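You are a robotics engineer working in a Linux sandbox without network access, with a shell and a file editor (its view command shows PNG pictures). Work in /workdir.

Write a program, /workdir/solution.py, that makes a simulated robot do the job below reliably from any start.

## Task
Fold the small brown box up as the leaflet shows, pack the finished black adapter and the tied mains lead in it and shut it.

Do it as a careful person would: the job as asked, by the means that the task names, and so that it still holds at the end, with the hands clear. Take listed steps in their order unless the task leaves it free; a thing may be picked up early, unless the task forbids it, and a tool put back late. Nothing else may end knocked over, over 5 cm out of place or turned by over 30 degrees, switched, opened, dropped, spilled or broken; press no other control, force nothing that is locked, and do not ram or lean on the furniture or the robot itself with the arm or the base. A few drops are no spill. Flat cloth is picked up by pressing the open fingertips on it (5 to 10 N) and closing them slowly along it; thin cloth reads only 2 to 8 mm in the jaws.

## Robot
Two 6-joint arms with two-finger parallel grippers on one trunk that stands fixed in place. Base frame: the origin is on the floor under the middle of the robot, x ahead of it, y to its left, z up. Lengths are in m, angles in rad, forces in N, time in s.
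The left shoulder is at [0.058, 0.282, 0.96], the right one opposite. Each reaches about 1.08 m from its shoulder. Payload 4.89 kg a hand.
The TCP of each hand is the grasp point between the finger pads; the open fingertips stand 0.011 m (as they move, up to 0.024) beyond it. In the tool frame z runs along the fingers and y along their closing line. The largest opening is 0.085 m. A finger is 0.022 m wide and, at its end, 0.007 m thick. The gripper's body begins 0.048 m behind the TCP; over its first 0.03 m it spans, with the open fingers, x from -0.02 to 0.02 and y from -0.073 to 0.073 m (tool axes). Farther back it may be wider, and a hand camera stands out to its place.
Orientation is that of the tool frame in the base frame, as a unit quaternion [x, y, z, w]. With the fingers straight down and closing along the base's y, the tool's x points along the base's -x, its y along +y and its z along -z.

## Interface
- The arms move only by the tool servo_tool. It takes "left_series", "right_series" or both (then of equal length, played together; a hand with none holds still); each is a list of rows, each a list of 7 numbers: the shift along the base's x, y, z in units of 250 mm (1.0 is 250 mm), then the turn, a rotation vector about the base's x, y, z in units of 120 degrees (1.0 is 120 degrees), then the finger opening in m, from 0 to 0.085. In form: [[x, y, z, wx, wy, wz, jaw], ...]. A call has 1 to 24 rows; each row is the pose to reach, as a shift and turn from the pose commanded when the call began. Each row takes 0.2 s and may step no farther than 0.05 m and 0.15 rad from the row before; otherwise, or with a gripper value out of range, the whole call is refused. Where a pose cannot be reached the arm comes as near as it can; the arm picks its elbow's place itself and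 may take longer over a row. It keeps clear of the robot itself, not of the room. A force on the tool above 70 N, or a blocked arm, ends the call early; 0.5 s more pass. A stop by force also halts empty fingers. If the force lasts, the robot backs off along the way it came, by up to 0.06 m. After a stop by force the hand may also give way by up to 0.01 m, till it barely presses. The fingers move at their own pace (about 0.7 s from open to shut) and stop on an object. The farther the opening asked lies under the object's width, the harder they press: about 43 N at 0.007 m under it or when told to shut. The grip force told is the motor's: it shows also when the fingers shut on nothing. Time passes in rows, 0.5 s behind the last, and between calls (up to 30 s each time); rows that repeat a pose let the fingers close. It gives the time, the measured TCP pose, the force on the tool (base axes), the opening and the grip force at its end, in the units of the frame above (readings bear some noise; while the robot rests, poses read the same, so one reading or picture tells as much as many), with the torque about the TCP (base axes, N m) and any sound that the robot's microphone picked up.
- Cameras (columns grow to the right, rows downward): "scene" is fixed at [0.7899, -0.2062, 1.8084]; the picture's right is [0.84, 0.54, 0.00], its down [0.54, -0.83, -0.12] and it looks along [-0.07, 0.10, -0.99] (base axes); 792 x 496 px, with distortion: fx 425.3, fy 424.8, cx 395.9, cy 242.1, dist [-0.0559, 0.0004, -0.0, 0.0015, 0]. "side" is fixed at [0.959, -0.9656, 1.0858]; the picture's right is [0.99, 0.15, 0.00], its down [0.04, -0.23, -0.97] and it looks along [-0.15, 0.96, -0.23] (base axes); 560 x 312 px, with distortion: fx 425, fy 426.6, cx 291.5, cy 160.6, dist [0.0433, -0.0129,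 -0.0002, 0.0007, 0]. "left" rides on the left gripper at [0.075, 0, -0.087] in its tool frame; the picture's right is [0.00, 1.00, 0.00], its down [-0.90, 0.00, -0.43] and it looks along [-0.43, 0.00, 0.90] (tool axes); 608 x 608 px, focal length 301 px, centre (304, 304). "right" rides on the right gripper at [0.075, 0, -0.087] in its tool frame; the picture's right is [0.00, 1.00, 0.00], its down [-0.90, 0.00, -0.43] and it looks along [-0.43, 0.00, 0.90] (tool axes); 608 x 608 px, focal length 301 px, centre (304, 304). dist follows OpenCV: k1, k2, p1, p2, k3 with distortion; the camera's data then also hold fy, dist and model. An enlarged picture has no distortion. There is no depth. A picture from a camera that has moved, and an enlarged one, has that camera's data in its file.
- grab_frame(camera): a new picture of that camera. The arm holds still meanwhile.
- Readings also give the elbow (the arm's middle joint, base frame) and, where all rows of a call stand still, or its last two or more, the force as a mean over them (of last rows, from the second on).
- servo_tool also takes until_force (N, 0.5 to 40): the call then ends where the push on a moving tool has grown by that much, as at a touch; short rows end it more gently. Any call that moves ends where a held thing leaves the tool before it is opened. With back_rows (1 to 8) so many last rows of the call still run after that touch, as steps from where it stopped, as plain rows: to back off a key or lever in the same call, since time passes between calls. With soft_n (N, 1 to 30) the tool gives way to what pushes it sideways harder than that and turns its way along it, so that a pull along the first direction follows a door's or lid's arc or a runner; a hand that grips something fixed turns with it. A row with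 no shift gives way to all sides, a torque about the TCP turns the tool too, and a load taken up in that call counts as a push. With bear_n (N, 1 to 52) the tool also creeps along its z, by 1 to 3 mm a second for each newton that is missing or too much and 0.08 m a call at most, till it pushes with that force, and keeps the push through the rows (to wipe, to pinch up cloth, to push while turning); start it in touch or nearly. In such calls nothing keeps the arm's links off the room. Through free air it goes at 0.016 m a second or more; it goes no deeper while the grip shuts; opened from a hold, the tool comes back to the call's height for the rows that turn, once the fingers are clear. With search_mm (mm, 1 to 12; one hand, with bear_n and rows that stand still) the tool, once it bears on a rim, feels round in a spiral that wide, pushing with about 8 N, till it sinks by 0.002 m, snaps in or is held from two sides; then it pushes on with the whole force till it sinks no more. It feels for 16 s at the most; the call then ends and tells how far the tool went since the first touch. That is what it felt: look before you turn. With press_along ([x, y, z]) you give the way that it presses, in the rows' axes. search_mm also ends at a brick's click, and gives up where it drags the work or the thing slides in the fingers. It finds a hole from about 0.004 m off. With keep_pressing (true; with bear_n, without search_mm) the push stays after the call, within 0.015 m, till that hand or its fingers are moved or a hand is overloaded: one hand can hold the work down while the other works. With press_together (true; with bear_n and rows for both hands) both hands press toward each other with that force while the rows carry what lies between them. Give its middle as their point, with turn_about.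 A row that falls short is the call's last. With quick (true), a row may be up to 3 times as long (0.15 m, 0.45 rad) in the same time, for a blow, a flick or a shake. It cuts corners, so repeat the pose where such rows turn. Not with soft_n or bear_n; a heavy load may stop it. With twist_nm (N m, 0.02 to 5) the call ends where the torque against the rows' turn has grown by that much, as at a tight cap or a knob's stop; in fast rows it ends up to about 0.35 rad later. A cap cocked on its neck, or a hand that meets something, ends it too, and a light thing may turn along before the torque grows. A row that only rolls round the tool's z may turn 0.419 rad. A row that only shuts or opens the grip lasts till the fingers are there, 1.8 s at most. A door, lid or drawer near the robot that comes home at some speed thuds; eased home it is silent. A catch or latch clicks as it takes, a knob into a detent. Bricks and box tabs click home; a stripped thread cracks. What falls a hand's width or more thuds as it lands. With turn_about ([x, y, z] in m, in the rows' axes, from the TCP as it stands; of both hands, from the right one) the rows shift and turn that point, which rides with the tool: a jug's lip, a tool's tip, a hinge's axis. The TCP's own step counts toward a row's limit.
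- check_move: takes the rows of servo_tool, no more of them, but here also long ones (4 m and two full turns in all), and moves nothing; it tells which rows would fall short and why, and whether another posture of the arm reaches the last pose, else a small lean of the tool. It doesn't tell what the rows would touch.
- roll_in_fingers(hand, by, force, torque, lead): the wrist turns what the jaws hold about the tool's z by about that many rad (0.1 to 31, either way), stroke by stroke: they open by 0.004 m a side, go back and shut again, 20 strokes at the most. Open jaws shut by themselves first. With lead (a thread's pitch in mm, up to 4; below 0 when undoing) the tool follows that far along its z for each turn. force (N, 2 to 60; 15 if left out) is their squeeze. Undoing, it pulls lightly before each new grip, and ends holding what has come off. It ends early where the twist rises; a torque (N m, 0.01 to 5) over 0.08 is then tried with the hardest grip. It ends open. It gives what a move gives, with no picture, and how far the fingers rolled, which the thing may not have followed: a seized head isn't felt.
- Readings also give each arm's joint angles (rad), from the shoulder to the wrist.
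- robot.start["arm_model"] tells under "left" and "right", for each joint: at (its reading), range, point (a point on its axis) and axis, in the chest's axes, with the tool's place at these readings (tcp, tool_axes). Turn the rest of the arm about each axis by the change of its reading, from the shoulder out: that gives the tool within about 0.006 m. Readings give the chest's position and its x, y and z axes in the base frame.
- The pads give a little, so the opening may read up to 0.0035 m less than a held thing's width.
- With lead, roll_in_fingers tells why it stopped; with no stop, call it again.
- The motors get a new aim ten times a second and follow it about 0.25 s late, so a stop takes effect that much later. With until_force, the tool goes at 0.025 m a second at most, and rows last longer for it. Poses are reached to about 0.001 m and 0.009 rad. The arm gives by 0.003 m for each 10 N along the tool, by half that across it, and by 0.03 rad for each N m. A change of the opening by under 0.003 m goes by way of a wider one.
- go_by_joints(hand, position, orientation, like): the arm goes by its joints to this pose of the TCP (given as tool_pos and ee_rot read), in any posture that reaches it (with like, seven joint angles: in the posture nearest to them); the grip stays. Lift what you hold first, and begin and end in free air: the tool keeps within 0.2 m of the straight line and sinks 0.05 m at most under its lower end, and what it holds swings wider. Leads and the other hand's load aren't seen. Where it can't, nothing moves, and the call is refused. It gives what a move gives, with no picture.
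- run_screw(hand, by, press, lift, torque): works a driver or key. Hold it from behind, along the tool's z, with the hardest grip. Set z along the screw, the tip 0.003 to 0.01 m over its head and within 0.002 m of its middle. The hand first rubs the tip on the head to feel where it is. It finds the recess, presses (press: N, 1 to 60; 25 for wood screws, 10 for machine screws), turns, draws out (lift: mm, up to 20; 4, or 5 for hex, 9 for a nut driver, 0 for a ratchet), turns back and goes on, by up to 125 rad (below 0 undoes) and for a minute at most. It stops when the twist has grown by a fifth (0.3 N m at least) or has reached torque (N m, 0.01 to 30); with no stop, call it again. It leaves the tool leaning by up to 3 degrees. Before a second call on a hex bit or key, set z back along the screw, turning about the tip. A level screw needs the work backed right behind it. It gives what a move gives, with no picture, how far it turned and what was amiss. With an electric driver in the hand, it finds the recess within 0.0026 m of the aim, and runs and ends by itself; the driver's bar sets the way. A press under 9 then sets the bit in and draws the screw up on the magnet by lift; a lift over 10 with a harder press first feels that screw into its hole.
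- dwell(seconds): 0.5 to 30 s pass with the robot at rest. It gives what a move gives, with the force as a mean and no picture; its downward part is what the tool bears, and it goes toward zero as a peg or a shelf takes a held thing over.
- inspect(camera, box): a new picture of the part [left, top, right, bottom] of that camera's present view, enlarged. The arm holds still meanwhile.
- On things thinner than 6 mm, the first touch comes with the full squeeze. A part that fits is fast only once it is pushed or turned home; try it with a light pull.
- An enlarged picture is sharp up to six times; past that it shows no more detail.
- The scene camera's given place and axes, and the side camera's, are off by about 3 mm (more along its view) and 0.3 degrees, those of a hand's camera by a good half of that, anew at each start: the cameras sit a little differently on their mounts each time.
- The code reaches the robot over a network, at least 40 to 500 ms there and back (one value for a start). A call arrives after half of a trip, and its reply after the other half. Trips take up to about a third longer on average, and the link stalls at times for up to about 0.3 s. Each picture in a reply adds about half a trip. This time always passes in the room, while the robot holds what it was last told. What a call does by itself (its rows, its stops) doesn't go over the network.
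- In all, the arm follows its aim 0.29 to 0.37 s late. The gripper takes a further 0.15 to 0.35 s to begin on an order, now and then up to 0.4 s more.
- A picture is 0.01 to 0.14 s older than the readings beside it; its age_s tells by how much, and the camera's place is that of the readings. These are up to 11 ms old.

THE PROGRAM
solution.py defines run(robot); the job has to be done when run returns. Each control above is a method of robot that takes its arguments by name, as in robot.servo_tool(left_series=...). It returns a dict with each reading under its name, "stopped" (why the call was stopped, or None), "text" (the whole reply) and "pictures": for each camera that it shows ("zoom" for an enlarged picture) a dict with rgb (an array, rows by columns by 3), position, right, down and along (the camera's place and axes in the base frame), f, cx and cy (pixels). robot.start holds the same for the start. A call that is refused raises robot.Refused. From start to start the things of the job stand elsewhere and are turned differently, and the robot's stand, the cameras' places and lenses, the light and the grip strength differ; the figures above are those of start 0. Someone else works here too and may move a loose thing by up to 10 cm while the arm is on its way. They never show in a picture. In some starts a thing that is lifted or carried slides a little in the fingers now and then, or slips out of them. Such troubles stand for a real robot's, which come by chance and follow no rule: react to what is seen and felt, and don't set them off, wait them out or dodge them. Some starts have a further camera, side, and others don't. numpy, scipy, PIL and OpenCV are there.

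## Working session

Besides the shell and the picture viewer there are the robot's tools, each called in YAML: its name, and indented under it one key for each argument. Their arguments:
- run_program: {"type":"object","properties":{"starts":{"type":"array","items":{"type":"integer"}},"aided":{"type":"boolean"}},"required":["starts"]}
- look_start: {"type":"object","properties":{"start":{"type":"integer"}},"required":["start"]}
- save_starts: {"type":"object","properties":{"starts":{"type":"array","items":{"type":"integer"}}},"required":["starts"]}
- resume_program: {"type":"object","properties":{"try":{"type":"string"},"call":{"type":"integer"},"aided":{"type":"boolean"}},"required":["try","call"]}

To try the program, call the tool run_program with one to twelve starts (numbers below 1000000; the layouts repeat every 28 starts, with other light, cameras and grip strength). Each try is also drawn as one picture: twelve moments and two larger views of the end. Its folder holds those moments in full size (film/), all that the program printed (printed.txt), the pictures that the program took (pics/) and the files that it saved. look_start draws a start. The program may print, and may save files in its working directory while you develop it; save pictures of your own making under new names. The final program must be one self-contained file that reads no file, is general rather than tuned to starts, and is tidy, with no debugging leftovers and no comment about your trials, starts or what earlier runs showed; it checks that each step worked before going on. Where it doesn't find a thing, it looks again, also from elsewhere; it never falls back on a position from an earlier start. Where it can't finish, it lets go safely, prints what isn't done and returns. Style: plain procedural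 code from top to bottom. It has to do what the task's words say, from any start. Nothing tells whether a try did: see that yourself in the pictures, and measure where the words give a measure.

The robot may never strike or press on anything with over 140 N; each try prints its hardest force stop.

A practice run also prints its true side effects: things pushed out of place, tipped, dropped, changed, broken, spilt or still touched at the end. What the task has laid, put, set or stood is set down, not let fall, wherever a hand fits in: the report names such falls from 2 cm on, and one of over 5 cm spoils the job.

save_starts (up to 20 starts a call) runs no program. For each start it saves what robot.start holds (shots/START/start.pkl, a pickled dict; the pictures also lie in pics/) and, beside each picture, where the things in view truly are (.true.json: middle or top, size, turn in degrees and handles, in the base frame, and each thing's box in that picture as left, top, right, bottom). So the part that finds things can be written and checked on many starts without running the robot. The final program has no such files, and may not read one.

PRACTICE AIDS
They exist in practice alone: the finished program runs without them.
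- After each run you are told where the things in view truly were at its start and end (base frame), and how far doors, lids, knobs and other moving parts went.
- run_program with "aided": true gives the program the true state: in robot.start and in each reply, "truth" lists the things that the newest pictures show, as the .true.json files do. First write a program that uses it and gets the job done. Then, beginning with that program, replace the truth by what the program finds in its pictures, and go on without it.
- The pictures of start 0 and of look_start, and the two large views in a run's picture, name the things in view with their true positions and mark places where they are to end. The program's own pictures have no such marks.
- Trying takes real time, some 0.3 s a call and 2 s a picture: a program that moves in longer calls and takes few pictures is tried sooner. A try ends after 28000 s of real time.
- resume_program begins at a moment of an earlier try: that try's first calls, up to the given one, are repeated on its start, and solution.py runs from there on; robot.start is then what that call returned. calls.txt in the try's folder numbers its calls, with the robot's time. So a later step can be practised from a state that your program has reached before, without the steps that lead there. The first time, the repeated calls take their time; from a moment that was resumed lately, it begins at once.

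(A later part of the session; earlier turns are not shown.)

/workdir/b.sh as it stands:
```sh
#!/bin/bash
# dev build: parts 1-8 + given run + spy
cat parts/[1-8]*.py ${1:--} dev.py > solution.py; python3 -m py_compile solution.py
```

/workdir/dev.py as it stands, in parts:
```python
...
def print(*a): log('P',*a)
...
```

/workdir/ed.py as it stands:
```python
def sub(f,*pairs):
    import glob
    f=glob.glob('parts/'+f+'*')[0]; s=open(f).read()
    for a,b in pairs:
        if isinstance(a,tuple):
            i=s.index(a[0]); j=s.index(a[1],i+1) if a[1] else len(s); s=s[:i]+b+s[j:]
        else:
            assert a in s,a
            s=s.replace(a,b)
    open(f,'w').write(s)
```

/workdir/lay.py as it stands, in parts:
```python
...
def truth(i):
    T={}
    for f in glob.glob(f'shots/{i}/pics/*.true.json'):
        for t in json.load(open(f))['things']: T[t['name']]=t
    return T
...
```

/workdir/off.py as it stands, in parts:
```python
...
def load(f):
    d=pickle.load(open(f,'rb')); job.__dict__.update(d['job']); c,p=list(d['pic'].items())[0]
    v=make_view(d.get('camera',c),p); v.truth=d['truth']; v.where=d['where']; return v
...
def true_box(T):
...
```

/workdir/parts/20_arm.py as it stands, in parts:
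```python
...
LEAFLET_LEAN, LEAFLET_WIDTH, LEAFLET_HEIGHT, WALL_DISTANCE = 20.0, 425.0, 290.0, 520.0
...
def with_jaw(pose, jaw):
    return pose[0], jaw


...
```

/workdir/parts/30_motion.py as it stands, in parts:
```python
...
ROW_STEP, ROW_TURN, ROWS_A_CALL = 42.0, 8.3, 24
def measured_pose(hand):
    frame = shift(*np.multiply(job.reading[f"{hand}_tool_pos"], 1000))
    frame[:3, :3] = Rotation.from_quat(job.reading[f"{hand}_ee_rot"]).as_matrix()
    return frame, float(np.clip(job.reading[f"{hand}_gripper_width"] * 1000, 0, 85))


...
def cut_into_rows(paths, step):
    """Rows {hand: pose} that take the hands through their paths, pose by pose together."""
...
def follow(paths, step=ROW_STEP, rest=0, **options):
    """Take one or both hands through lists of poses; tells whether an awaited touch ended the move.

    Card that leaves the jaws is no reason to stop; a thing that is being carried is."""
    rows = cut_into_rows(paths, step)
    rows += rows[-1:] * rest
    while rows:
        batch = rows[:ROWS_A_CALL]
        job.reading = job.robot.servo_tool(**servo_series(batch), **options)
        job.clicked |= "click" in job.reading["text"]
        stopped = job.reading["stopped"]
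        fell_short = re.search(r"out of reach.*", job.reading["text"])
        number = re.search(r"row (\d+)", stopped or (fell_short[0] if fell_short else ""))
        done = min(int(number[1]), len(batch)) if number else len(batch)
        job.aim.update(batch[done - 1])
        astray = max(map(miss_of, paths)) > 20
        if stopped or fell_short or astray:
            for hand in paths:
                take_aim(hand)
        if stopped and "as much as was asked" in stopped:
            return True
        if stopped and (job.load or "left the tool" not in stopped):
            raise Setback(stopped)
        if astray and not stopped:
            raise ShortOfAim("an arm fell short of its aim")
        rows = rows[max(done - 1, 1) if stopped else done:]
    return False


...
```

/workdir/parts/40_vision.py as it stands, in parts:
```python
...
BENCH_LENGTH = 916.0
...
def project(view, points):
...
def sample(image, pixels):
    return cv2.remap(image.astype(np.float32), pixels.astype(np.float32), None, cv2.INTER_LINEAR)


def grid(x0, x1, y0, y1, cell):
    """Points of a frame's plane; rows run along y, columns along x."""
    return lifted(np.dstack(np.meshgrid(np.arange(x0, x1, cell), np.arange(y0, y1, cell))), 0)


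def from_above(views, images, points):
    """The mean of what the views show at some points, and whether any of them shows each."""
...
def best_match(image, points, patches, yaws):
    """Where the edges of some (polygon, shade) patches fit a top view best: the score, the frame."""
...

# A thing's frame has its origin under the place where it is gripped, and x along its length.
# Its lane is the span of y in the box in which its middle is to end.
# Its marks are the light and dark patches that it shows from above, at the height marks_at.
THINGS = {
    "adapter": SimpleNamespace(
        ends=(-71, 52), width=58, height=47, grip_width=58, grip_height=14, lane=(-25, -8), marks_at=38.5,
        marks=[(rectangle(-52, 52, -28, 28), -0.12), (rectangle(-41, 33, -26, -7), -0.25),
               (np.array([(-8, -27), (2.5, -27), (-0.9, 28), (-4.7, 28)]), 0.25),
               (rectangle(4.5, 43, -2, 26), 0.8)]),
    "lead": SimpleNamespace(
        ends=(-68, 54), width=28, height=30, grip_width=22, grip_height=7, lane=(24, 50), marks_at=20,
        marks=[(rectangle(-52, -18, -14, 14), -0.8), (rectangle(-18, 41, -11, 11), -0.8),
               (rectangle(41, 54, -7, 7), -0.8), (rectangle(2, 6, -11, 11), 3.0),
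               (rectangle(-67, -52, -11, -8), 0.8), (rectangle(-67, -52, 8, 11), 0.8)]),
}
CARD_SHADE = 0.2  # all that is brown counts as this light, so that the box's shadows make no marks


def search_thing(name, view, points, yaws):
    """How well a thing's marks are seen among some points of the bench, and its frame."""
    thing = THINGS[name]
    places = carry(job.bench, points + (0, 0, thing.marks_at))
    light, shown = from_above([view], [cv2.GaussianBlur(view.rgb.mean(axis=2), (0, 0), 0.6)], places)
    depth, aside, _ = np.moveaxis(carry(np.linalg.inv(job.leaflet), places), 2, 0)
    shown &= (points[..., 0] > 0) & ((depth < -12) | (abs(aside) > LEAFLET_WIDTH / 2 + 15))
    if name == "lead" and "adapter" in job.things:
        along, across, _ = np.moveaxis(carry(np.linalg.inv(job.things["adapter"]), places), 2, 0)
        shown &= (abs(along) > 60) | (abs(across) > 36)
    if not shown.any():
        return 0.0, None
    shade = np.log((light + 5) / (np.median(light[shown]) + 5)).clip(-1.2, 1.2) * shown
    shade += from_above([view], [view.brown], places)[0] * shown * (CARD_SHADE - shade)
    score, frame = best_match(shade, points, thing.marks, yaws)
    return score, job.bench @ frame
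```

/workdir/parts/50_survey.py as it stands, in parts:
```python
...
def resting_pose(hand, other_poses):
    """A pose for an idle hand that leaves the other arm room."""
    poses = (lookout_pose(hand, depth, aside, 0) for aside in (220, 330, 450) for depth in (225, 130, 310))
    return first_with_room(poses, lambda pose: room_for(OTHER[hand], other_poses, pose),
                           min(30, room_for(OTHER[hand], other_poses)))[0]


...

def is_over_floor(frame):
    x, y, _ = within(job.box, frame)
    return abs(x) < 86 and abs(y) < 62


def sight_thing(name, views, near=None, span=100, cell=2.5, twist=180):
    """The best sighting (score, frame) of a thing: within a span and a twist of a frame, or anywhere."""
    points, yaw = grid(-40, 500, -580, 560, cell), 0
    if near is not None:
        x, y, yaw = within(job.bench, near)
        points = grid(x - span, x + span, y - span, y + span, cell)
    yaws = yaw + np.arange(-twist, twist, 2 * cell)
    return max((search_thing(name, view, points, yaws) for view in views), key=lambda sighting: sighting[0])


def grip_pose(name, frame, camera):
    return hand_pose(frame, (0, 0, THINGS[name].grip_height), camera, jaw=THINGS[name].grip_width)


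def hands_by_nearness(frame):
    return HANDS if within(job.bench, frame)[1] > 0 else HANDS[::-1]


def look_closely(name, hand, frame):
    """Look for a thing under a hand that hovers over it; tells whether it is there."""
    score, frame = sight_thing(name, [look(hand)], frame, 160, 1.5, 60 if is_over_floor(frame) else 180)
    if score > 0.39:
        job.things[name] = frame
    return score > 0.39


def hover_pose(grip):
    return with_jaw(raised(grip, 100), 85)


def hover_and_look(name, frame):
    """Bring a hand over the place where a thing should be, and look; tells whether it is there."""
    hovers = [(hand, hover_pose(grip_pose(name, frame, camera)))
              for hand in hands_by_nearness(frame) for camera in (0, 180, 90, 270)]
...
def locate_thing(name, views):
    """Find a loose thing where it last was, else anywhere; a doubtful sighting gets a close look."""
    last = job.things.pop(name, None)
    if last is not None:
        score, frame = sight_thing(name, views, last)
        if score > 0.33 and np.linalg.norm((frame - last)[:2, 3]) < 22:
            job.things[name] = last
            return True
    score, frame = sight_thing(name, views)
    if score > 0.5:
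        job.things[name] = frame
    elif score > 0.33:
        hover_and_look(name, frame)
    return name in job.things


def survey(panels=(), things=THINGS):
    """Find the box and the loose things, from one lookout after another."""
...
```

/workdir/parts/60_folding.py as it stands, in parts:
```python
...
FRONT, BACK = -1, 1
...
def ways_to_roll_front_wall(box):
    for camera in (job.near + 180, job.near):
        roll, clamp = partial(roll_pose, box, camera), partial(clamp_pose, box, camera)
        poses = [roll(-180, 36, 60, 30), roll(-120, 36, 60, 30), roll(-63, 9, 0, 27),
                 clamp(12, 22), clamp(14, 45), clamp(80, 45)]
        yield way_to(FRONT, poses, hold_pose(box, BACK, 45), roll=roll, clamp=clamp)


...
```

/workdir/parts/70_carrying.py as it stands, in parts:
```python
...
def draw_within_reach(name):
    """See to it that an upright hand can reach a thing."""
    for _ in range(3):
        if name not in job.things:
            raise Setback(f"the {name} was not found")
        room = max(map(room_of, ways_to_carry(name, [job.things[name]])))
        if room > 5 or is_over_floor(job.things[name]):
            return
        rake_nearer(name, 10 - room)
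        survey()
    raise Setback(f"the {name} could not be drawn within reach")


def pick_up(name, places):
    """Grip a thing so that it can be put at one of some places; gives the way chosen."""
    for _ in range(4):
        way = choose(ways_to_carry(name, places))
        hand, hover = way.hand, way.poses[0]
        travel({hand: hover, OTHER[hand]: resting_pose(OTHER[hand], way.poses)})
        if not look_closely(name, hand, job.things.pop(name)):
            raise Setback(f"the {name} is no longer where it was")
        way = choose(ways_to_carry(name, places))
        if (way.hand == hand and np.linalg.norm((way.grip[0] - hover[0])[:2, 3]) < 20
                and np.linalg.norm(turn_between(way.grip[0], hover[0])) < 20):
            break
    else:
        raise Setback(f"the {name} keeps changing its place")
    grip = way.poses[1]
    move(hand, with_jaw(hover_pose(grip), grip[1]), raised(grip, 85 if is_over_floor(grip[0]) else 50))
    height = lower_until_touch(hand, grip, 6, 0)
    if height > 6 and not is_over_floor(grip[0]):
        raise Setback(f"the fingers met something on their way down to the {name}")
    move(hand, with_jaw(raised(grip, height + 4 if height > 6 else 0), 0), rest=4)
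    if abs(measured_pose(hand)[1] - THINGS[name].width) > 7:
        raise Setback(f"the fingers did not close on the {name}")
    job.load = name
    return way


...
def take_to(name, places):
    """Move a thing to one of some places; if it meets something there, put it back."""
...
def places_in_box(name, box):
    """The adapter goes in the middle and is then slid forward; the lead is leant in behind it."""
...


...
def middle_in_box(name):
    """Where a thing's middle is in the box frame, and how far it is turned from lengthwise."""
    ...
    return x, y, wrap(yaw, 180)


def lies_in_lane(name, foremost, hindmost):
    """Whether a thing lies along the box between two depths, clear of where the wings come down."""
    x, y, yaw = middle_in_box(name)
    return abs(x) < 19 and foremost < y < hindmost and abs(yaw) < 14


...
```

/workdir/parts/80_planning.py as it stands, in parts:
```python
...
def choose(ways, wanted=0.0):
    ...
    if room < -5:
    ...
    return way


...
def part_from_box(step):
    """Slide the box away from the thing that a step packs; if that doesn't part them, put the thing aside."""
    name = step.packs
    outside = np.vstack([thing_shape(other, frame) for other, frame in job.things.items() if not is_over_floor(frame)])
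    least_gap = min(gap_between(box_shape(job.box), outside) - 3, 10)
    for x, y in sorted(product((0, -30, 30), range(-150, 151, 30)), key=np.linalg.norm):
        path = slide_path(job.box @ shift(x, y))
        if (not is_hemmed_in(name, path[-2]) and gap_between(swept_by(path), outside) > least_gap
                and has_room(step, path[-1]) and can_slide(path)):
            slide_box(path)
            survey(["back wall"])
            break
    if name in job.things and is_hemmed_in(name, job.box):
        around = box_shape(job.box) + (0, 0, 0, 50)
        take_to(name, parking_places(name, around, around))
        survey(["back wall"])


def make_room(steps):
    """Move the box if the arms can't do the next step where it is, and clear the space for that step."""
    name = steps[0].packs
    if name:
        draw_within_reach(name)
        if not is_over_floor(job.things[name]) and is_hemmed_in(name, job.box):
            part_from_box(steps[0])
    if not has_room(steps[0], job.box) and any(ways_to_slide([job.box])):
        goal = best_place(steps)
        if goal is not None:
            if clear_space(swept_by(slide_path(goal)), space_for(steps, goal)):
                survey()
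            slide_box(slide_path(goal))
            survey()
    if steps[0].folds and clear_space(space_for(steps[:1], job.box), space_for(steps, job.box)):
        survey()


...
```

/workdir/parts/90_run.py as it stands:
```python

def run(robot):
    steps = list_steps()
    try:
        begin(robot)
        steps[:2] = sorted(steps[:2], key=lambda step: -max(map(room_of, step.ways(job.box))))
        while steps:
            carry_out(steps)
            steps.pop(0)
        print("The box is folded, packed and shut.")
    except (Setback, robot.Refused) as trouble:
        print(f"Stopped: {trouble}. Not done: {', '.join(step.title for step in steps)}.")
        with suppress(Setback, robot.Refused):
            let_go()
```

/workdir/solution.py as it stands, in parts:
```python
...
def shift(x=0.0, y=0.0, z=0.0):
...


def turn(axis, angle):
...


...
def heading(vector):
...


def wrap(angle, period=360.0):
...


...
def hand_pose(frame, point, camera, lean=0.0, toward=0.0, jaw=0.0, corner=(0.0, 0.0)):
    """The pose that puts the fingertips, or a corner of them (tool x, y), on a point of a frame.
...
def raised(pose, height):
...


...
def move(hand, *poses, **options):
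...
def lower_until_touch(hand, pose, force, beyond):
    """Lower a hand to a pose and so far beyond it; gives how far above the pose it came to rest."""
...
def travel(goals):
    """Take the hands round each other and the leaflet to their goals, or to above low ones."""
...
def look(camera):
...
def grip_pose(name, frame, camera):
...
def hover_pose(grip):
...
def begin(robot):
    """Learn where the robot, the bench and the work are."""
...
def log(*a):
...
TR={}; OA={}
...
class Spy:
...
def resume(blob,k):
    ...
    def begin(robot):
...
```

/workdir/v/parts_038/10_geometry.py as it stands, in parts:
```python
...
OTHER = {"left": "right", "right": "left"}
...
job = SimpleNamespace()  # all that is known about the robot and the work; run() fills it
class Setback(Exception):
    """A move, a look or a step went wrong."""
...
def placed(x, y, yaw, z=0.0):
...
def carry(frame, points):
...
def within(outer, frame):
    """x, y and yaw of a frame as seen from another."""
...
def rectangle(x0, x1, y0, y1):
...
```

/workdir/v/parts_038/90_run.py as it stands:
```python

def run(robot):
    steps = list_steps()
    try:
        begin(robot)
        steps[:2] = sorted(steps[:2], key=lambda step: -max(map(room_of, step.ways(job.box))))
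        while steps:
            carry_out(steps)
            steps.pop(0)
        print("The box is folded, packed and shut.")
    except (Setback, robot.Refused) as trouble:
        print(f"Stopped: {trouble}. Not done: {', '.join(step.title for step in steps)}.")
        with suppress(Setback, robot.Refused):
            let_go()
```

```bash
cd /workdir && cat > band.py <<'E'
BAND_HEIGHT = 52.0

def search_band(view):
    points = grid(8, 420, 8 - BENCH_LENGTH / 2, BENCH_LENGTH / 2 - 8, 1.5)
    places = carry(job.bench, points)
    brown, shown = from_above([view], [view.brown], places)
    brown = (brown > 0.3).astype(np.uint8)
    thin = cv2.morphologyEx(brown, cv2.MORPH_TOPHAT, np.ones((9, 9)))
    depth, aside, _ = np.moveaxis(carry(np.linalg.inv(job.leaflet), places), 2, 0)
    shown &= ((depth < -12) | (abs(aside) > LEAFLET_WIDTH / 2 + 15))
    labels, count = ndimage.label(thin * shown, np.ones((3, 3)))
    camera = carry(np.linalg.inv(job.bench), view.frame[:3, 3])
    out=[]
    for number in np.flatnonzero(np.bincount(labels.ravel()) > 30)[1:]:
        spots = points[labels == number]
        spots = spots + (camera - spots) * BAND_HEIGHT / camera[2]
        (x, y), sizes, yaw = cv2.minAreaRect(spots[:, :2].astype(np.float32))
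        frame = job.bench @ placed(x, y, yaw + 90 * (sizes[0] > sizes[1]))
        body = carry(frame, grid(-42, 43, -8, 9, 4) + (0, 0, BAND_HEIGHT))
        b,sh=from_above([view], [view.brown], body)
        if 25 < max(sizes) < 90 and min(sizes) < 22: out.append((frame,max(sizes),min(sizes),b.mean(),sh.mean()))
    return out
E
cat > t19.py <<'E'
exec(open('off.py').read()); exec(open('band.py').read())
import collections
for run in sys.argv[1:]:
  st=collections.Counter(); tr=[]
  for f in sorted(glob.glob(f'runs/{run}/p*.pkl'))[12:90]:
    v=load(f); t=v.truth['finished black adapter']; c=np.array(t['centre'])*1000
    for fr,a,b,br,sh in search_band(v):
        d=np.linalg.norm(fr[:2,3]-c[:2])
        if d<35: tr.append((a,b,br*100,sh*100,*abs(carry(np.linalg.inv(fr),c)[:2])))
        elif br<0.25 and sh>0.5: print('  FALSE',f[-8:-4],v.camera,np.array([*within(job.bench,fr)[:2],a,b,br*100,sh*100]))
    st[v.camera]+=1
  tr=np.array(tr); print(run,dict(st),len(tr),tr.min(0),np.median(tr,0),tr.max(0))
E
python3 t19.py 041_start13 041_start19 041_start5 041_start8 041_start27 041_start0 2>&1 | awk '/FALSE/{n++; if(n>5) next} !/FALSE/{print n " false"; n=0} {print}'
```

```text
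  FALSE p053 left [297.8 -35.8  63.6  14.8  22.5 100. ]
  FALSE p070 left [299.7 -36.1  65.4  14.1  20.7 100. ]
  FALSE p083 left [298.7 -37.   66.4  14.   21.7 100. ]
  FALSE p268 scene [259.8  24.   46.2  15.7  10.5  58.2]
  FALSE p273 right [174.4  28.1  31.3  10.8  10.5  54.5]
9 false
041_start13 {'left': 29, 'right': 40, 'scene': 9} 43 [25.   6.6  7.2 82.7  3.5  0. ] [ 54.4   9.1   9.1 100.    7.7   4. ] [ 64.8  18.5  49.  100.   34.6  14.3]
  FALSE p041 left [ 243.7 -154.6   33.4   12.2   10.3   72.7]
  FALSE p058 right [ 242.4 -169.3   28.9   13.7   23.2  100. ]
  FALSE p071 right [ 242.6 -169.    28.9   13.6   20.6  100. ]
3 false
041_start19 {'left': 32, 'right': 37, 'scene': 9} 51 [ 33.2   5.7   6.3 100.    5.4   0.4] [ 52.7   9.8   9.1 100.    7.8   4.7] [ 71.1  18.9  66.1 100.   27.3  14.1]
  FALSE p029 right [290.6 -87.7  36.4   9.5   8.4  54.5]
  FALSE p045 right [290.7 -86.6  39.3   9.7   9.1  54.5]
  FALSE p067 left [ 237.6 -131.9   26.4   11.9   11.1   98.2]
  FALSE p081 right [ 231.  -422.1   77.7    0.     9.4  100. ]
  FALSE p267 right [ 142.5 -411.    39.5    0.     9.1  100. ]
13 false
041_start5 {'left': 32, 'right': 35, 'scene': 11} 42 [ 52.4   6.3   6.3 100.    4.4   0.2] [ 62.5  11.7   9.1 100.    6.5   3.8] [ 87.1  19.5  13.1 100.   10.6  27.3]
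  FALSE p033 right [223.7  52.7  35.6   9.2  18.9 100. ]
  FALSE p057 right [271.1 -28.3  31.2   9.   23.7 100. ]
  FALSE p083 right [277.9 -16.   46.4   9.   19.3 100. ]
  FALSE p095 right [277.5 -15.6  48.2   8.4  19.4 100. ]
  FALSE p117 right [283.2 157.6  25.8  13.1  23.1  76.4]
12 false
041_start8 {'left': 30, 'right': 40, 'scene': 8} 43 [ 25.8   5.    6.4 100.    3.5   1.1] [ 63.3  10.8   8.4 100.    6.6   8.3] [ 83.8  21.   10.1 100.    9.5  32.4]
  FALSE p055 right [ 231.2 -221.7   42.3   14.    20.5  100. ]
  FALSE p068 right [ 229.7 -222.    43.    13.5   21.   100. ]
  FALSE p081 right [259.8 -66.6  51.1  10.9  17.4 100. ]
  FALSE p245 scene [ 89.3 -32.7  47.4  13.6   8.1  79.1]
  FALSE p257 scene [  64.3 -152.8   30.     9.5    9.1   54.5]
10 false
041_start27 {'right': 35, 'left': 31, 'scene': 12} 45 [36.   7.8  7.3 97.3  2.7  0.1] [ 51.9   9.7   9.5 100.    8.7   3.1] [ 71.7  18.1  24.3 100.   10.5  28.8]
  FALSE p048 right [214.5 158.6  52.    9.3   7.6 100. ]
  FALSE p273 right [268.   72.6  35.6   9.2   8.9  54.5]
  FALSE p287 right [265.3  69.7  25.    9.2  11.1  54.5]
  FALSE p301 right [268.2  76.3  38.2   9.2   9.9  54.5]
  FALSE p315 right [267.5  73.   32.1   6.6  12.4  54.5]
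5 false
041_start0 {'right': 27, 'left': 32, 'scene': 4} 41 [35.2  8.2  7.8 93.6  4.3  0. ] [ 59.   14.4  10.5 100.    7.7  11. ] [ 74.7  18.5  13.8 100.   12.5  21. ]
```

```bash
cd /workdir && cat > ex.py <<'E'
# ex.py run n script.py : solution = parts + dev + job state of picture n + script's run
import sys,pickle,base64,os
d,n,s=sys.argv[1:4]
j=pickle.load(open(f'runs/{d}/p{int(n):03d}.pkl','rb'))['job']; j['reading']={a:b for a,b in j['reading'].items() if a not in('pictures','truth')}
os.system('./b.sh parts/90_run.py')
open('solution.py','a').write(f'resume({base64.b64encode(pickle.dumps(j))!r},{(sys.argv[4:] or ["pack the adapter"])[0]!r})\n'+(open(s).read() if s!='-' else ''))
os.system('python3 -m py_compile solution.py')
E
cat > e1.py <<'E'
def show(tag):
    t=TR['finished black adapter']; c=carry(np.linalg.inv(job.box),np.array(t['centre'])*1000)
    log('X',tag,c.round(),'yaw',round(wrap(t['yaw']+90-heading(job.box[:,0]))),'tilt',t.get('tilt'),t.get('foot_top_z')); return c,wrap(t['yaw']+90-heading(job.box[:,0]),180)
def _run(robot):
    begin(robot); look('right'); c,yaw=show('start'); log(TR['finished black adapter'])
    exec(BAND,globals())
    hand='right'
    fr=min(search_band(look(hand)),key=lambda b:b[3])[0]
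    travel({hand:hover_pose(grip_pose('adapter',fr@turn('z',180*(abs(within(job.box,fr)[2])>90)),180))})
    b=min(search_band(look(hand)),key=lambda b:b[3]); fr=b[0]; fr=fr@turn('z',180*(abs(within(job.box,fr)[2])>90)); log('X band',within(job.box,fr),b[1:])
    p=hand_pose(fr,(0,6,58),180); travel({hand:p})
    h=lower_until_touch(hand,p,4,25); log('X touch',h); show('touch')
    top=58+h-1.5
    for a in (0,10,20,30,40,50,60):
        q=carry(shift(0,23.5,1.5)@turn('x',-a),(0,6-23.5,top-1.5))
        move(hand,hand_pose(fr,q,180),step=4); show(a)
    move(hand,raised(job.aim[hand],60)); look(hand); show('end')
E
python3 - <<'E'
open('e1b.py','w').write('BAND=%r\n'%open('band.py').read()+open('e1.py').read())
E
python3 ex.py 041_start13 252 e1b.py; sed -n 250,253p runs/041_start13/calls.txt
```

```text
250 737.0 s servo_tool
251 737.3 s grab_frame
252 737.7 s grab_frame
253 746.8 s servo_tool
```

resume_program:
  try: "041_start13"
  call: 252
  aided: true

```text
start 13: the program ran to its end; ended at 759 s after 15 calls; force stops 0; side effects: finished adapter was dropped, not set down; finished black adapter was let fall 9 cm into its place; picture: runs/042_start13/film.png
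truly, at the start (base frame, m): small brown box middle [0.443, -0.414, 0.741], turned -7.0 degrees; finished black adapter middle [0.42, -0.696, 0.764], turned 79.0 degrees; small brown box inside top [0.443, -0.413, 0.742], turned -7.0 degrees; tied mains lead middle [0.393, -0.098, 0.754], turned -135.0 degrees; small brown box lid flap middle [0.473, -0.157, 0.741], turned to -0.0 degrees (shut 90.0, open 0.0); small brown box lid middle [0.464, -0.238, 0.741], turned to -0.0 degrees (shut 90.0, open 0.0); small brown box left lid wing middle [0.361, -0.223, 0.741], turned to 0.0 degrees (shut 90.0, open 0.0); small brown box right lid wing middle [0.567, -0.247, 0.741], turned to 0.0 degrees (shut 90.0, open 0.0); white adapter cover middle [0.43, -0.962, 0.749], turned 3.0 degrees; small brown box back wall middle [0.453, -0.324, 0.741], turned to -0.0 degrees (shut 90.0, open 0.0); white coiled lead middle [0.381, -1.126, 0.745], turned -175.0 degrees; small brown box left back ear middle [0.34, -0.312, 0.741], turned to 0.0 degrees (shut 90.0, open 0.0); line lamp switch rocker middle [0.835, -0.2, 1.193], turned to 7.0 degrees (shut -7.0, open 7.0); small brown box right back ear middle [0.566, -0.339, 0.741], turned to 0.0 degrees (shut 90.0, open 0.0); white adapter cover middle [0.524, -0.968, 0.749], turned -2.0 degrees
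truly, at the end (base frame, m): small brown box middle [0.511, -0.34, 0.741], turned 1.0 degrees; finished black adapter middle [0.51, -0.372, 0.771], turned 92.0 degrees; small brown box inside top [0.511, -0.339, 0.742], turned 1.0 degrees; tied mains lead middle [0.395, -0.02, 0.754], turned -135.0 degrees; small brown box wall top middle [0.512, -0.4, 0.797], turned to 92.6 degrees (shut 90.0, open 0.0); small brown box left back ear middle [0.454, -0.281, 0.768], turned to 89.1 degrees (shut 90.0, open 0.0); small brown box right back ear middle [0.566, -0.279, 0.768], turned to 89.0 degrees (shut 90.0, open 0.0); small brown box back wall middle [0.51, -0.253, 0.753], turned to 26.6 degrees (shut 90.0, open 0.0); small brown box inner wall middle [0.512, -0.397, 0.769], turned to 86.6 degrees (shut 90.0, open 0.0); small brown box left side middle [0.425, -0.341, 0.769], turned to 91.0 degrees (shut 90.0, open 0.0); small brown box right side middle [0.596, -0.339, 0.769], turned to 91.2 degrees (shut 90.0, open 0.0); small brown box front wall middle [0.512, -0.402, 0.769], turned to 89.5 degrees (shut 90.0, open 0.0); small brown box left front ear middle [0.455, -0.401, 0.768], turned to 89.6 degrees (shut 90.0, open 0.0); small brown box right front ear middle [0.568, -0.399, 0.768], turned to 89.6 degrees (shut 90.0, open 0.0); small brown box lid middle [0.508, -0.175, 0.792], turned to -0.7 degrees (shut 90.0, open 0.0); small brown box left lid wing middle [0.427, -0.183, 0.812], turned to 92.8 degrees (shut 90.0, open 0.0)
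truly, parts that move: small brown box lid flap turns from 90 (shut) to 0 (open) degrees: -0 at the start, -0 to 123.2 on the way, 72.1 at the end; small brown box lid turns from 90 (shut) to 0 (open) degrees: -0 at the start, -0.7 to 14.5 on the way, -0.7 at the end; small brown box left lid wing turns from 90 (shut) to 0 (open) degrees: 0 at the start, 0 to 155.6 on the way, 92.8 at the end; small brown box right lid wing turns from 90 (shut) to 0 (open) degrees: 0 at the start, 0 to 156.8 on the way, 93.7 at the end; small brown box back wall turns from 90 (shut) to 0 (open) degrees: -0 at the start, -1.2 to 90.4 on the way, 26.6 at the end; small brown box left back ear turns from 90 (shut) to 0 (open) degrees: 0 at the start, -70.6 to 150 on the way, 89.1 at the end; line lamp switch rocker turns from -7 (shut) to 7 (open) degrees: 7 at the start, 7 to 7 on the way, 7 at the end; small brown box right back ear turns from 90 (shut) to 0 (open) degrees: 0 at the start, -72.6 to 149.9 on the way, 89 at the end
```

```bash
cd /workdir; cut -c1-260 runs/042_start13/log.txt
```

```text
RESUMED [np.float64(0.3), np.float64(1.8)] RS=91 LB=89 RB=89 FW=90 WT=93 BW=27 LW=93 RW=94 FL=72
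   . 1 <module>>_run pic right 
X start [  1. -30.  31.] yaw -92 tilt 90 [0.742, 0.8]
{'name': 'finished black adapter', 'centre': [0.51, -0.37, 0.771], 'size': [0.058, 0.127, 0.047], 'yaw': 179.0, 'tilt': 90, 'foot_top_z': [0.742, 0.8]}
   . 2 <module>>_run pic right 
   . 3 742 _run>travel  r [ 5.5 -31.4 121.4] F[ 0.5 -0.5 0.3] j85.0 LS=91 LF=90 RF=90 IW=87 
   . 4 <module>>_run pic right 
X band (np.float64(11.407152136005948), np.float64(-30.435637510880326), np.float64(6.606121092748516)) (43.145729064941406, 9.917285919189453, np.float32(0.076420456), np.float64(1.0))
   . 5 744 _run>travel  r [ 9.5 -24.8 88. ] F[-0.3 -0.4 0.2] j0.0  
   . 6 747 _run>lower_until_touch TOUCH r [ 11.5 -25. 59.4] F[ 1.4 -0.5 0.6] j0.0  
X touch 1.40
X touch [  1. -30.  31.] yaw -175 tilt 90 [0.742, 0.8]
   . 7 748 <module>>_run  r [ 11.4 -24.9 59.4] F[-0.9 -0.2 2.5] j0.0  
X 0 [  1. -30.  31.] yaw 177 tilt 90 [0.742, 0.8]
   . 8 750 <module>>_run  r [ 10.4 -13.8 60.3] F[-0.1 0.5 0.1] j0.0  
X 10 [  1. -32.  31.] yaw -179 tilt 90 [0.742, 0.8]
   . 9 751 <module>>_run  r [ 9.1 -4.3 60.4] F[ 1.1 -0.1 0. ] j0.0  
X 20 [  1. -32.  31.] yaw -179 tilt 90 [0.742, 0.8]
   . 10 753 <module>>_run  r [ 7.4 5.4 58. ] F[-0.5 0.2 -0.4] j0.0  
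X 30 [  1. -32.  31.] yaw -179 tilt 90 [0.742, 0.8]
   . 11 754 <module>>_run  r [ 6.8 15.7 56.1] F[-0.2 0.9 -0.5] j0.0  
X 40 [  1. -32.  31.] yaw -179 tilt 90 [0.742, 0.8]
   . 12 756 <module>>_run  r [ 6. 24.6 51.6] F[-0.5 -0.2 -0.9] j0.0  
X 50 [  1. -32.  31.] yaw -179 tilt 90 [0.742, 0.8]
   . 13 757 <module>>_run  r [ 5. 32.8 46.1] F[ 0.2 0.8 -0.3] j0.0  
X 60 [  1. -32.  31.] yaw -179 tilt 90 [0.742, 0.8]
   . 14 759 <module>>_run  r [ 0.6 33. 107.3] F[ 0.1 0.9 -0.3] j0.0  
   . 15 <module>>_run pic right 
X end [  1. -32.  31.] yaw -179 tilt 90 [0.742, 0.8]
```

```bash
cd /workdir && python3 - <<'E'
s=open('e1.py').read()
s=s[:s.index('    p=hand_pose(fr,(0,6,58)')]+'''    p=hand_pose(fr,(0,0,58),90,jaw=40); travel({hand:p})
    h=lower_until_touch(hand,p,4,25); log('X touch',h); show('touch')
    top=58+h-3
    for y in (0,3,6,9,12,15):
        move(hand,hand_pose(fr,(0,y,top),90,jaw=40),step=4); show(y); log('box',within(job.box,true_box(TR)))
    move(hand,raised(job.aim[hand],60)); look(hand); show('end')
'''
open('e1b.py','w').write('BAND=%r\n'%open('band.py').read()+s)
E
python3 ex.py 041_start13 252 e1b.py
```

```text
(no output)
```

resume_program:
  try: "041_start13"
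  call: 252
  aided: true

```text
start 13: the program ran to its end; ended at 757 s after 14 calls; force stops 0; side effects: finished adapter was dropped, not set down; finished black adapter was let fall 9 cm into its place; picture: runs/043_start13/film.png
truly, at the start (base frame, m): small brown box middle [0.443, -0.414, 0.741], turned -7.0 degrees; finished black adapter middle [0.42, -0.696, 0.764], turned 79.0 degrees; small brown box inside top [0.443, -0.413, 0.742], turned -7.0 degrees; tied mains lead middle [0.393, -0.098, 0.754], turned -135.0 degrees; small brown box lid flap middle [0.473, -0.157, 0.741], turned to -0.0 degrees (shut 90.0, open 0.0); small brown box lid middle [0.464, -0.238, 0.741], turned to -0.0 degrees (shut 90.0, open 0.0); small brown box left lid wing middle [0.361, -0.223, 0.741], turned to 0.0 degrees (shut 90.0, open 0.0); small brown box right lid wing middle [0.567, -0.247, 0.741], turned to 0.0 degrees (shut 90.0, open 0.0); white adapter cover middle [0.43, -0.962, 0.749], turned 3.0 degrees; small brown box back wall middle [0.453, -0.324, 0.741], turned to -0.0 degrees (shut 90.0, open 0.0); white coiled lead middle [0.381, -1.126, 0.745], turned -175.0 degrees; small brown box left back ear middle [0.34, -0.312, 0.741], turned to 0.0 degrees (shut 90.0, open 0.0); line lamp switch rocker middle [0.835, -0.2, 1.193], turned to 7.0 degrees (shut -7.0, open 7.0); small brown box right back ear middle [0.566, -0.339, 0.741], turned to 0.0 degrees (shut 90.0, open 0.0); white adapter cover middle [0.524, -0.968, 0.749], turned -2.0 degrees
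truly, at the end (base frame, m): small brown box middle [0.511, -0.34, 0.741], turned 1.0 degrees; finished black adapter middle [0.509, -0.357, 0.771], turned 94.0 degrees; small brown box inside top [0.511, -0.339, 0.742], turned 1.0 degrees; tied mains lead middle [0.395, -0.02, 0.754], turned -135.0 degrees; small brown box wall top middle [0.512, -0.4, 0.797], turned to 92.6 degrees (shut 90.0, open 0.0); small brown box inner wall middle [0.512, -0.397, 0.769], turned to 86.6 degrees (shut 90.0, open 0.0); small brown box front wall middle [0.512, -0.402, 0.769], turned to 89.5 degrees (shut 90.0, open 0.0); small brown box right side middle [0.596, -0.339, 0.769], turned to 91.2 degrees (shut 90.0, open 0.0); small brown box left front ear middle [0.455, -0.401, 0.768], turned to 89.6 degrees (shut 90.0, open 0.0); small brown box right back ear middle [0.566, -0.279, 0.768], turned to 89.0 degrees (shut 90.0, open 0.0); small brown box left side middle [0.425, -0.341, 0.769], turned to 91.0 degrees (shut 90.0, open 0.0); small brown box left back ear middle [0.454, -0.281, 0.768], turned to 89.1 degrees (shut 90.0, open 0.0); small brown box back wall middle [0.51, -0.253, 0.753], turned to 26.6 degrees (shut 90.0, open 0.0); small brown box right lid wing middle [0.59, -0.18, 0.812], turned to 93.7 degrees (shut 90.0, open 0.0); small brown box lid middle [0.508, -0.175, 0.792], turned to -0.7 degrees (shut 90.0, open 0.0); small brown box left lid wing middle [0.427, -0.183, 0.812], turned to 92.8 degrees (shut 90.0, open 0.0)
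truly, parts that move: small brown box lid flap turns from 90 (shut) to 0 (open) degrees: -0 at the start, -0 to 72.1 on the way, 72.1 at the end; small brown box lid turns from 90 (shut) to 0 (open) degrees: -0 at the start, -0.7 to -0 on the way, -0.7 at the end; small brown box left lid wing turns from 90 (shut) to 0 (open) degrees: 0 at the start, 0 to 92.8 on the way, 92.8 at the end; small brown box right lid wing turns from 90 (shut) to 0 (open) degrees: 0 at the start, 0 to 93.7 on the way, 93.7 at the end; small brown box back wall turns from 90 (shut) to 0 (open) degrees: -0 at the start, -0 to 26.6 on the way, 26.6 at the end; small brown box left back ear turns from 90 (shut) to 0 (open) degrees: 0 at the start, 0 to 89.1 on the way, 89.1 at the end; line lamp switch rocker turns from -7 (shut) to 7 (open) degrees: 7 at the start, 7 to 7 on the way, 7 at the end; small brown box right back ear turns from 90 (shut) to 0 (open) degrees: 0 at the start, 0 to 89 on the way, 89 at the end
```

```bash
cd /workdir; sed 's/np.float64//g; s/\(\.[0-9]\)[0-9]*/\1/g' runs/043_start13/log.txt | cut -c1-160 | tail -n +8
```

```text
X band ((11.5), (-31.0), (3.8)) (43.9, 8.7, np.float32(0.0), (1.0))
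   . 5 746 _run>travel  r [ 12.7 -31.9 87.6] F[ 0.2 -0. 0. ] j40.3  
   . 6 748 _run>lower_until_touch TOUCH r [ 12.2 -31.7 59.3] F[-0.6 -0.2 1.5] j40.3  
X touch 1.2
X touch [  1. -30.  31.] yaw 169 tilt 90 [0.7, 0.8]
   . 7 750 <module>>_run  r [ 12.1 -31.7 59.3] F[ 0.9 -0.9 7.5] j40.5  
X 0 [  1. -30.  31.] yaw -177 tilt 90 [0.7, 0.8]
box ((2.5), (0.3), (0.0))
   . 8 751 <module>>_run  r [ 12.4 -28.9 59.6] F[ 0.4 -3.5 8.3] j40.5  
X 3 [  1. -28.  31.] yaw -180 tilt 91 [0.7, 0.8]
box ((2.5), (0.3), (0.0))
   . 9 752 <module>>_run  r [ 12.1 -26.8 59.9] F[-0.1 -3.6 7.5] j40.5  
X 6 [  1. -26.  31.] yaw -180 tilt 90 [0.7, 0.8]
box ((2.5), (0.3), (0.0))
   . 10 753 <module>>_run  r [ 12.1 -24.1 59.5] F[-0.6 -4.8 10.3] j40.5  
X 9 [  1. -23.  31.] yaw -180 tilt 91 [0.7, 0.8]
box ((2.5), (0.3), (0.0))
   . 11 754 <module>>_run  r [ 11.8 -20.9 59.7] F[ 1.1 -4.8 9.5] j41.5  
X 12 [  0. -20.  31.] yaw -180 tilt 91 [0.7, 0.8]
box ((2.5), (0.3), (0.0))
   . 12 755 <module>>_run  r [ 11.7 -17.8 59.6] F[-0.4 -5. 10.5] j40.9  
X 15 [  0. -17.  31.] yaw -180 tilt 91 [0.7, 0.8]
box ((2.5), (0.3), (0.0))
   . 13 757 <module>>_run  r [ 11.4 -15.4 116.7] F[-0.3 0. -0.5] j40.1  
   . 14 <module>>_run pic right 
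X end [  0. -17.  31.] yaw -177 tilt 90 [0.7, 0.8]
```

```bash
cd /workdir && cp -r parts v/parts_041 && python3 - <<'E'
from ed import sub
sub('30',('''        rows = rows[max(done - 1, 1) if stopped else done:]
''','''        rows = rows[max(done - 1, 1) if stopped else done:]
        rows[:1] = cut_into_rows({hand: [row[hand] for row in rows[:1]] for hand in paths}, ROW_STEP)
'''))
sub('60',('''        poses = [roll(-180, 36, 60, 30), roll(-120, 36, 60, 30), roll(-63, 9, 0, 27),
                 clamp(12, 22), clamp(14, 45), clamp(80, 45)]''','''        poses = [roll(-180, 36, 60, 30), roll(-120, 36, 60, 30), roll(-63, 48, 60, 30), roll(-63, 45, 30, 30),
                 roll(-63, 9, 0, 27), clamp(12, 22), clamp(14, 45), clamp(80, 45)]'''))
sub('40',(('# A thing\'s frame has',None),'''# A thing's frame has its origin under the place where it is gripped, and x along its length.
# Its lane is the span of y in the box in which its middle is to end.
# Its marks are the light and dark patches that it shows from above, at the height marks_at.
THINGS = {
    "adapter": SimpleNamespace(
        ends=(-71, 52), width=58, height=47, lane=(-25, -8),
        grip_width=58, grip_height=14, felt_widths=(29, 65), marks_at=38.5,
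        marks=[(rectangle(-52, 52, -28, 28), -0.12), (rectangle(-41, 33, -26, -7), -0.25),
               (np.array([(-8, -27), (2.5, -27), (-0.9, 28), (-4.7, 28)]), 0.25),
               (rectangle(4.5, 43, -2, 26), 0.8)]),
    "lead": SimpleNamespace(
        ends=(-68, 54), width=28, height=30, lane=(24, 50),
        grip_width=22, grip_height=7, felt_widths=(21, 35), marks_at=20,
        marks=[(rectangle(-52, -18, -14, 14), -0.8), (rectangle(-18, 41, -11, 11), -0.8),
               (rectangle(41, 54, -7, 7), -0.8), (rectangle(2, 6, -11, 11), 3.0),
               (rectangle(-67, -52, -11, -8), 0.8), (rectangle(-67, -52, 8, 11), 0.8)]),
}
DOUBTFUL, LIKELY, CERTAIN = 0.33, 0.39, 0.5  # scores of sightings
CARD_SHADE = 0.2  # all that is brown counts as this light, so that the box's shadows make no marks
BAND_HEIGHT = 52.0


def before_leaflet(places):
    depth, aside, _ = np.moveaxis(carry(np.linalg.inv(job.leaflet), places), 2, 0)
    return (depth < -12) | (abs(aside) > LEAFLET_WIDTH / 2 + 15)


def search_marks(name, view, points, yaws):
    """How well a thing's marks are seen among some points of the bench, and its frame."""
    thing = THINGS[name]
    places = carry(job.bench, points + (0, 0, thing.marks_at))
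    light, shown = from_above([view], [cv2.GaussianBlur(view.rgb.mean(axis=2), (0, 0), 0.6)], places)
    shown &= (points[..., 0] > 0) & before_leaflet(places)
    if name == "lead" and "adapter" in job.things and points[0, 0, 2] == 0:
        along, across, _ = np.moveaxis(carry(np.linalg.inv(job.things["adapter"]), places), 2, 0)
        shown &= (abs(along) > 60) | (abs(across) > 36)
    if not shown.any():
        return 0.0, None
    shade = np.log((light + 5) / (np.median(light[shown]) + 5)).clip(-1.2, 1.2) * shown
    shade += from_above([view], [view.brown], places)[0] * shown * (CARD_SHADE - shade)
    score, frame = best_match(shade, points, thing.marks, yaws)
    return score, job.bench @ frame


def search_band(view):
    """The frames that the adapter may have, going by its brown band, which shows however it lies."""
    points = grid(15, 420, 15 - BENCH_LENGTH / 2, BENCH_LENGTH / 2 - 15, 1.5)
    places, eye = carry(job.bench, points), carry(np.linalg.inv(job.bench), view.frame[:3, 3])
    brown = from_above([view], [view.brown], places)[0] > 0.3
    streaks, _ = ndimage.label(brown & ~ndimage.binary_opening(brown, np.ones((9, 9))) & before_leaflet(places))
    for number in np.flatnonzero(np.bincount(streaks.ravel()) > 50)[1:]:
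        spots = points[streaks == number]
        spots += (eye - spots) * BAND_HEIGHT / eye[2]
        middle, sizes, yaw = cv2.minAreaRect(spots[:, :2].astype(np.float32))
        frame = job.bench @ placed(*middle, yaw + 90 * (sizes[0] > sizes[1]))
        top = frame @ shift(z=BAND_HEIGHT)
        body, shown = from_above([view], [view.brown], carry(top, grid(-42, 43, -8, 9, 2)))
        if 30 < max(sizes) < 90 and min(sizes) < 22 and shown.all() and body.mean() < 0.15:
            cord = grid(-72, -57, -20, 21, 1) - (0, 0, 20)
            lights = [np.percentile(sample(view.rgb, project(view, carry(top @ turn("z", yaw), cord))), 10)
                      for yaw in (0, 180)]
            yield frame @ turn("z", 180 * np.argmin(lights))


'''))
sub('50',(('def is_over_floor','def grip_pose'),'''def is_over_floor(frame):
    x, y, _ = within(job.box, frame)
    return abs(x) < 86 and abs(y) < 62


def is_on_box(frame):
    """Whether a thing lies in the box, or on its back wall or its lid."""
    x, y, z = carry(np.linalg.inv(job.box), frame[:3, 3])
    return z > 10 or (abs(x) < 86 and -62 < y < 118)


def sight_thing(name, views, near=None, span=100, cell=2.5, twist=180, height=0):
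    """The best sighting (score, frame) of a thing: within a span and a twist of a frame, or anywhere."""
    points, yaw = grid(-40, 500, -520, 520, cell), 0
    if near is not None:
        x, y, yaw = within(job.bench, near)
        points = grid(x - span, x + span, y - span, y + span, cell)
    yaws = yaw + np.arange(-twist, twist, 2 * cell)
    sightings = [search_marks(name, view, points + (0, 0, height), yaws) for view in views]
    if name == "adapter":
        sightings += [(LIKELY, frame) for view in views for frame in search_band(view)
                      if near is None or np.linalg.norm((frame - near)[:2, 3]) < span]
    return max(sightings, key=lambda sighting: sighting[0])


'''),(('def look_closely','def hover_pose'),'''def look_closely(name, hand, frame):
    """Look for a thing under a hand that hovers over it; tells whether it is there.

    Over the box it may lie higher than the bench."""
    view, (x, y, _) = look(hand), within(job.box, frame)
    heights = (0, 25, 50) if abs(x) < 100 and -70 < y < 240 else (0,)
    sightings = {height: sight_thing(name, [view], frame, 160, 1.5, 60 if is_over_floor(frame) else 180, height)
                 for height in heights}
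    score, frame = sightings[max(heights, key=lambda height: sightings[height][0] - 0.05 * bool(height))]
    if score >= LIKELY:
        job.things[name] = frame
    return score >= LIKELY


'''),('score > 0.33 and','score > DOUBTFUL and'),('if score > 0.5:','if score > CERTAIN:'),('elif score > 0.33:','elif score > DOUBTFUL:'))
sub('70',('room > 5 or is_over_floor(','room > 5 or is_on_box('),
(('    move(hand, with_jaw(hover_pose(grip), grip[1])','    job.load = name'),'''    on_box = is_on_box(job.things[name])
    move(hand, with_jaw(hover_pose(grip), grip[1]), raised(grip, 85 if on_box else 60))
    height = lower_until_touch(hand, grip, 6, 0)
    if height > 6 and not on_box:
        raise Setback(f"the fingers met something on their way down to the {name}")
    move(hand, with_jaw(raised(grip, height + 4 if height > 6 else 0), 0), rest=4)
    least, most = THINGS[name].felt_widths
    if not least < measured_pose(hand)[1] < most:
        raise Setback(f"the fingers did not close on the {name}")
'''),
(('def lies_in_lane',None),'''def lies_in_lane(name):
    """Whether a thing lies along the box's floor in its lane, clear of where the wings come down."""
    (x, y, yaw), (foremost, hindmost) = middle_in_box(name), THINGS[name].lane
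    on_floor = job.things[name][2, 3] < job.box[2, 3] + 10
    return on_floor and abs(x) < 19 and foremost < y < hindmost and abs(yaw) < 14


def slide_adapter_into_lane():
    """Put two fingertips on the adapter, and slide it over the box's floor."""
    x, y, _ = middle_in_box("adapter")
    start = job.box @ placed(*within(job.box, job.things["adapter"]))
    goal = job.box @ shift(-x, np.mean(THINGS["adapter"].lane) - y) @ np.linalg.inv(job.box) @ start
    way = choose(SimpleNamespace(hand=hand, hold=None, poses=[hand_pose(frame, (0, 0, z), camera, jaw=40)
                                                              for frame, z in ((start, 25), (goal, 25), (goal, 110))])
                 for hand, camera in product((job.hand_at[FRONT], job.hand_at[BACK]), (90, 270)))
    travel({way.hand: way.poses[0], OTHER[way.hand]: resting_pose(OTHER[way.hand], way.poses)})
    height = lower_until_touch(way.hand, way.poses[0], 4, 0)
    if height < 4:
        raise Setback("the fingers did not come down on the adapter")
    move(way.hand, *[raised(pose, height - 3) for pose in way.poses[:2]], step=3, rest=1)
    move(way.hand, way.poses[2])


def pack(name, _way):
    """Put a thing in the box, unless it is there already, and look whether it lies where it should."""
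    if name == "lead" or not is_over_floor(job.things[name]) or abs(middle_in_box(name)[2]) > 14:
        take_to(name, places_in_box(name, job.box))
        survey(things=())
    if name == "adapter" and hover_and_look(name, job.things[name]) and is_over_floor(job.things[name]):
        slide_adapter_into_lane()
    if name in job.things and hover_and_look(name, job.things[name]) and lies_in_lane(name):
        job.packed.add(name)


'''))
sub('80',('if not is_over_floor(frame)])','if not is_on_box(frame)])'),
('''    if name:
        draw_within_reach(name)
        if not is_over_floor(job.things[name]) and''','''    if name and name not in job.things:
        job.things[name] = job.box @ shift(y=190)  # the one place that no camera sees is under the lid
        part_from_box(steps[0])
    if name:
        draw_within_reach(name)
        if not is_on_box(job.things[name]) and'''))
s=open('parts/80_planning.py').read().rstrip('\n')+'\n\n\n'; open('parts/80_planning.py','w').write(s)
s=open('parts/90_run.py').read().lstrip('\n'); open('parts/90_run.py','w').write(s)
E
cat > t19.py <<'E'
exec(open('off.py').read())
import collections
for run in sys.argv[1:]:
  tr=[]
  for f in sorted(glob.glob(f'runs/{run}/p*.pkl'))[12:90]:
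    v=load(f); t=v.truth['finished black adapter']; c=np.array(t['centre'])*1000
    for fr in search_band(v):
        d=np.linalg.norm(fr[:2,3]-c[:2])
        if d<40: tr.append((*carry(np.linalg.inv(fr),c)[:2],'closely' in v.where,bool(t.get('tilt'))))
        else: print('  FALSE',f[-8:-4],v.camera,np.array(within(job.bench,fr)))
  tr=np.array(tr); print(run,len(tr),'end right',(tr[:,0]<0).mean().round(2),'close',tr[tr[:,2]>0][:,[0,1,3]].round().tolist())
E
python3 t19.py 041_start13 041_start19 041_start5 041_start8 041_start27 041_start0
```

```text
041_start13 35 end right 0.74 close [[-3.0, 1.0, 0.0], [-10.0, 3.0, 1.0]]
041_start19 49 end right 0.41 close [[11.0, -1.0, 0.0], [11.0, -2.0, 0.0], [10.0, 4.0, 1.0], [-8.0, -2.0, 1.0], [10.0, 4.0, 1.0], [-7.0, -2.0, 1.0]]
  FALSE p274 left [ 217.6 -144.1  -76. ]
041_start5 43 end right 0.37 close [[5.0, -0.0, 0.0], [-11.0, 0.0, 0.0], [6.0, 2.0, 1.0], [6.0, 2.0, 1.0]]
041_start8 41 end right 0.27 close [[5.0, -2.0, 0.0], [-8.0, -1.0, 1.0], [-17.0, -3.0, 1.0], [-12.0, -6.0, 1.0], [-8.0, -1.0, 1.0], [-8.0, -4.0, 1.0]]
041_start27 30 end right 0.4 close [[-2.0, 1.0, 0.0], [11.0, -2.0, 1.0], [-10.0, 2.0, 1.0], [-10.0, 1.0, 1.0]]
  FALSE p048 right [214.4 158.2 168. ]
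041_start0 22 end right 1.0 close [[-12.0, 1.0, 0.0], [-5.0, 4.0, 1.0], [-4.0, 4.0, 1.0], [-6.0, 3.0, 1.0], [-4.0, 2.0, 1.0], [-6.0, 2.0, 1.0], [-5.0, 3.0, 1.0], [-5.0, 3.0, 1.0]]
```

```bash
cd /workdir && python3 - <<'E'
from ed import sub
sub('40',(('            cord = grid(',None),'''            yield max(frame, frame @ turn("z", 180), key=partial(cord_at_end, view))


'''),('def search_band','''def cord_at_end(view, frame):
    """How much thin dark line is seen where the adapter's cord should loop out."""
    light = sample(view.rgb.mean(axis=2), project(view, carry(frame, grid(-90, -50, -30, 30, 1) + (0, 0, 30))))
    return cv2.morphologyEx(np.log(light + 5), cv2.MORPH_BLACKHAT, np.ones((9, 9)))[:, :28].mean()


def search_band'''),('''        top = frame @ shift(z=BAND_HEIGHT)
        body, shown = from_above([view], [view.brown], carry(top, grid(-42, 43, -8, 9, 2)))''','''        body, shown = from_above([view], [view.brown], carry(frame, grid(-42, 43, -8, 9, 2) + (0, 0, BAND_HEIGHT)))'''))
E
python3 t19.py 041_start13 041_start19 041_start5 041_start8 041_start27 041_start0
```

```text
041_start13 35 end right 0.71 close [[3.0, -1.0, 0.0], [-10.0, 3.0, 1.0]]
041_start19 49 end right 0.82 close [[-11.0, 1.0, 0.0], [-11.0, 2.0, 0.0], [-10.0, -4.0, 1.0], [-8.0, -2.0, 1.0], [-10.0, -4.0, 1.0], [-7.0, -2.0, 1.0]]
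  FALSE p274 left [ 217.6 -144.1  104. ]
041_start5 43 end right 0.95 close [[-5.0, 0.0, 0.0], [-11.0, 0.0, 0.0], [6.0, 2.0, 1.0], [6.0, 2.0, 1.0]]
041_start8 41 end right 0.85 close [[-5.0, 2.0, 0.0], [-8.0, -1.0, 1.0], [-17.0, -3.0, 1.0], [-12.0, -6.0, 1.0], [-8.0, -1.0, 1.0], [-8.0, -4.0, 1.0]]
041_start27 30 end right 0.6 close [[-2.0, 1.0, 0.0], [-11.0, 2.0, 1.0], [-10.0, 2.0, 1.0], [-10.0, 1.0, 1.0]]
  FALSE p048 right [214.4 158.2 -12. ]
041_start0 22 end right 1.0 close [[-12.0, 1.0, 0.0], [-5.0, 4.0, 1.0], [-4.0, 4.0, 1.0], [-6.0, 3.0, 1.0], [-4.0, 2.0, 1.0], [-6.0, 2.0, 1.0], [-5.0, 3.0, 1.0], [-5.0, 3.0, 1.0]]
```

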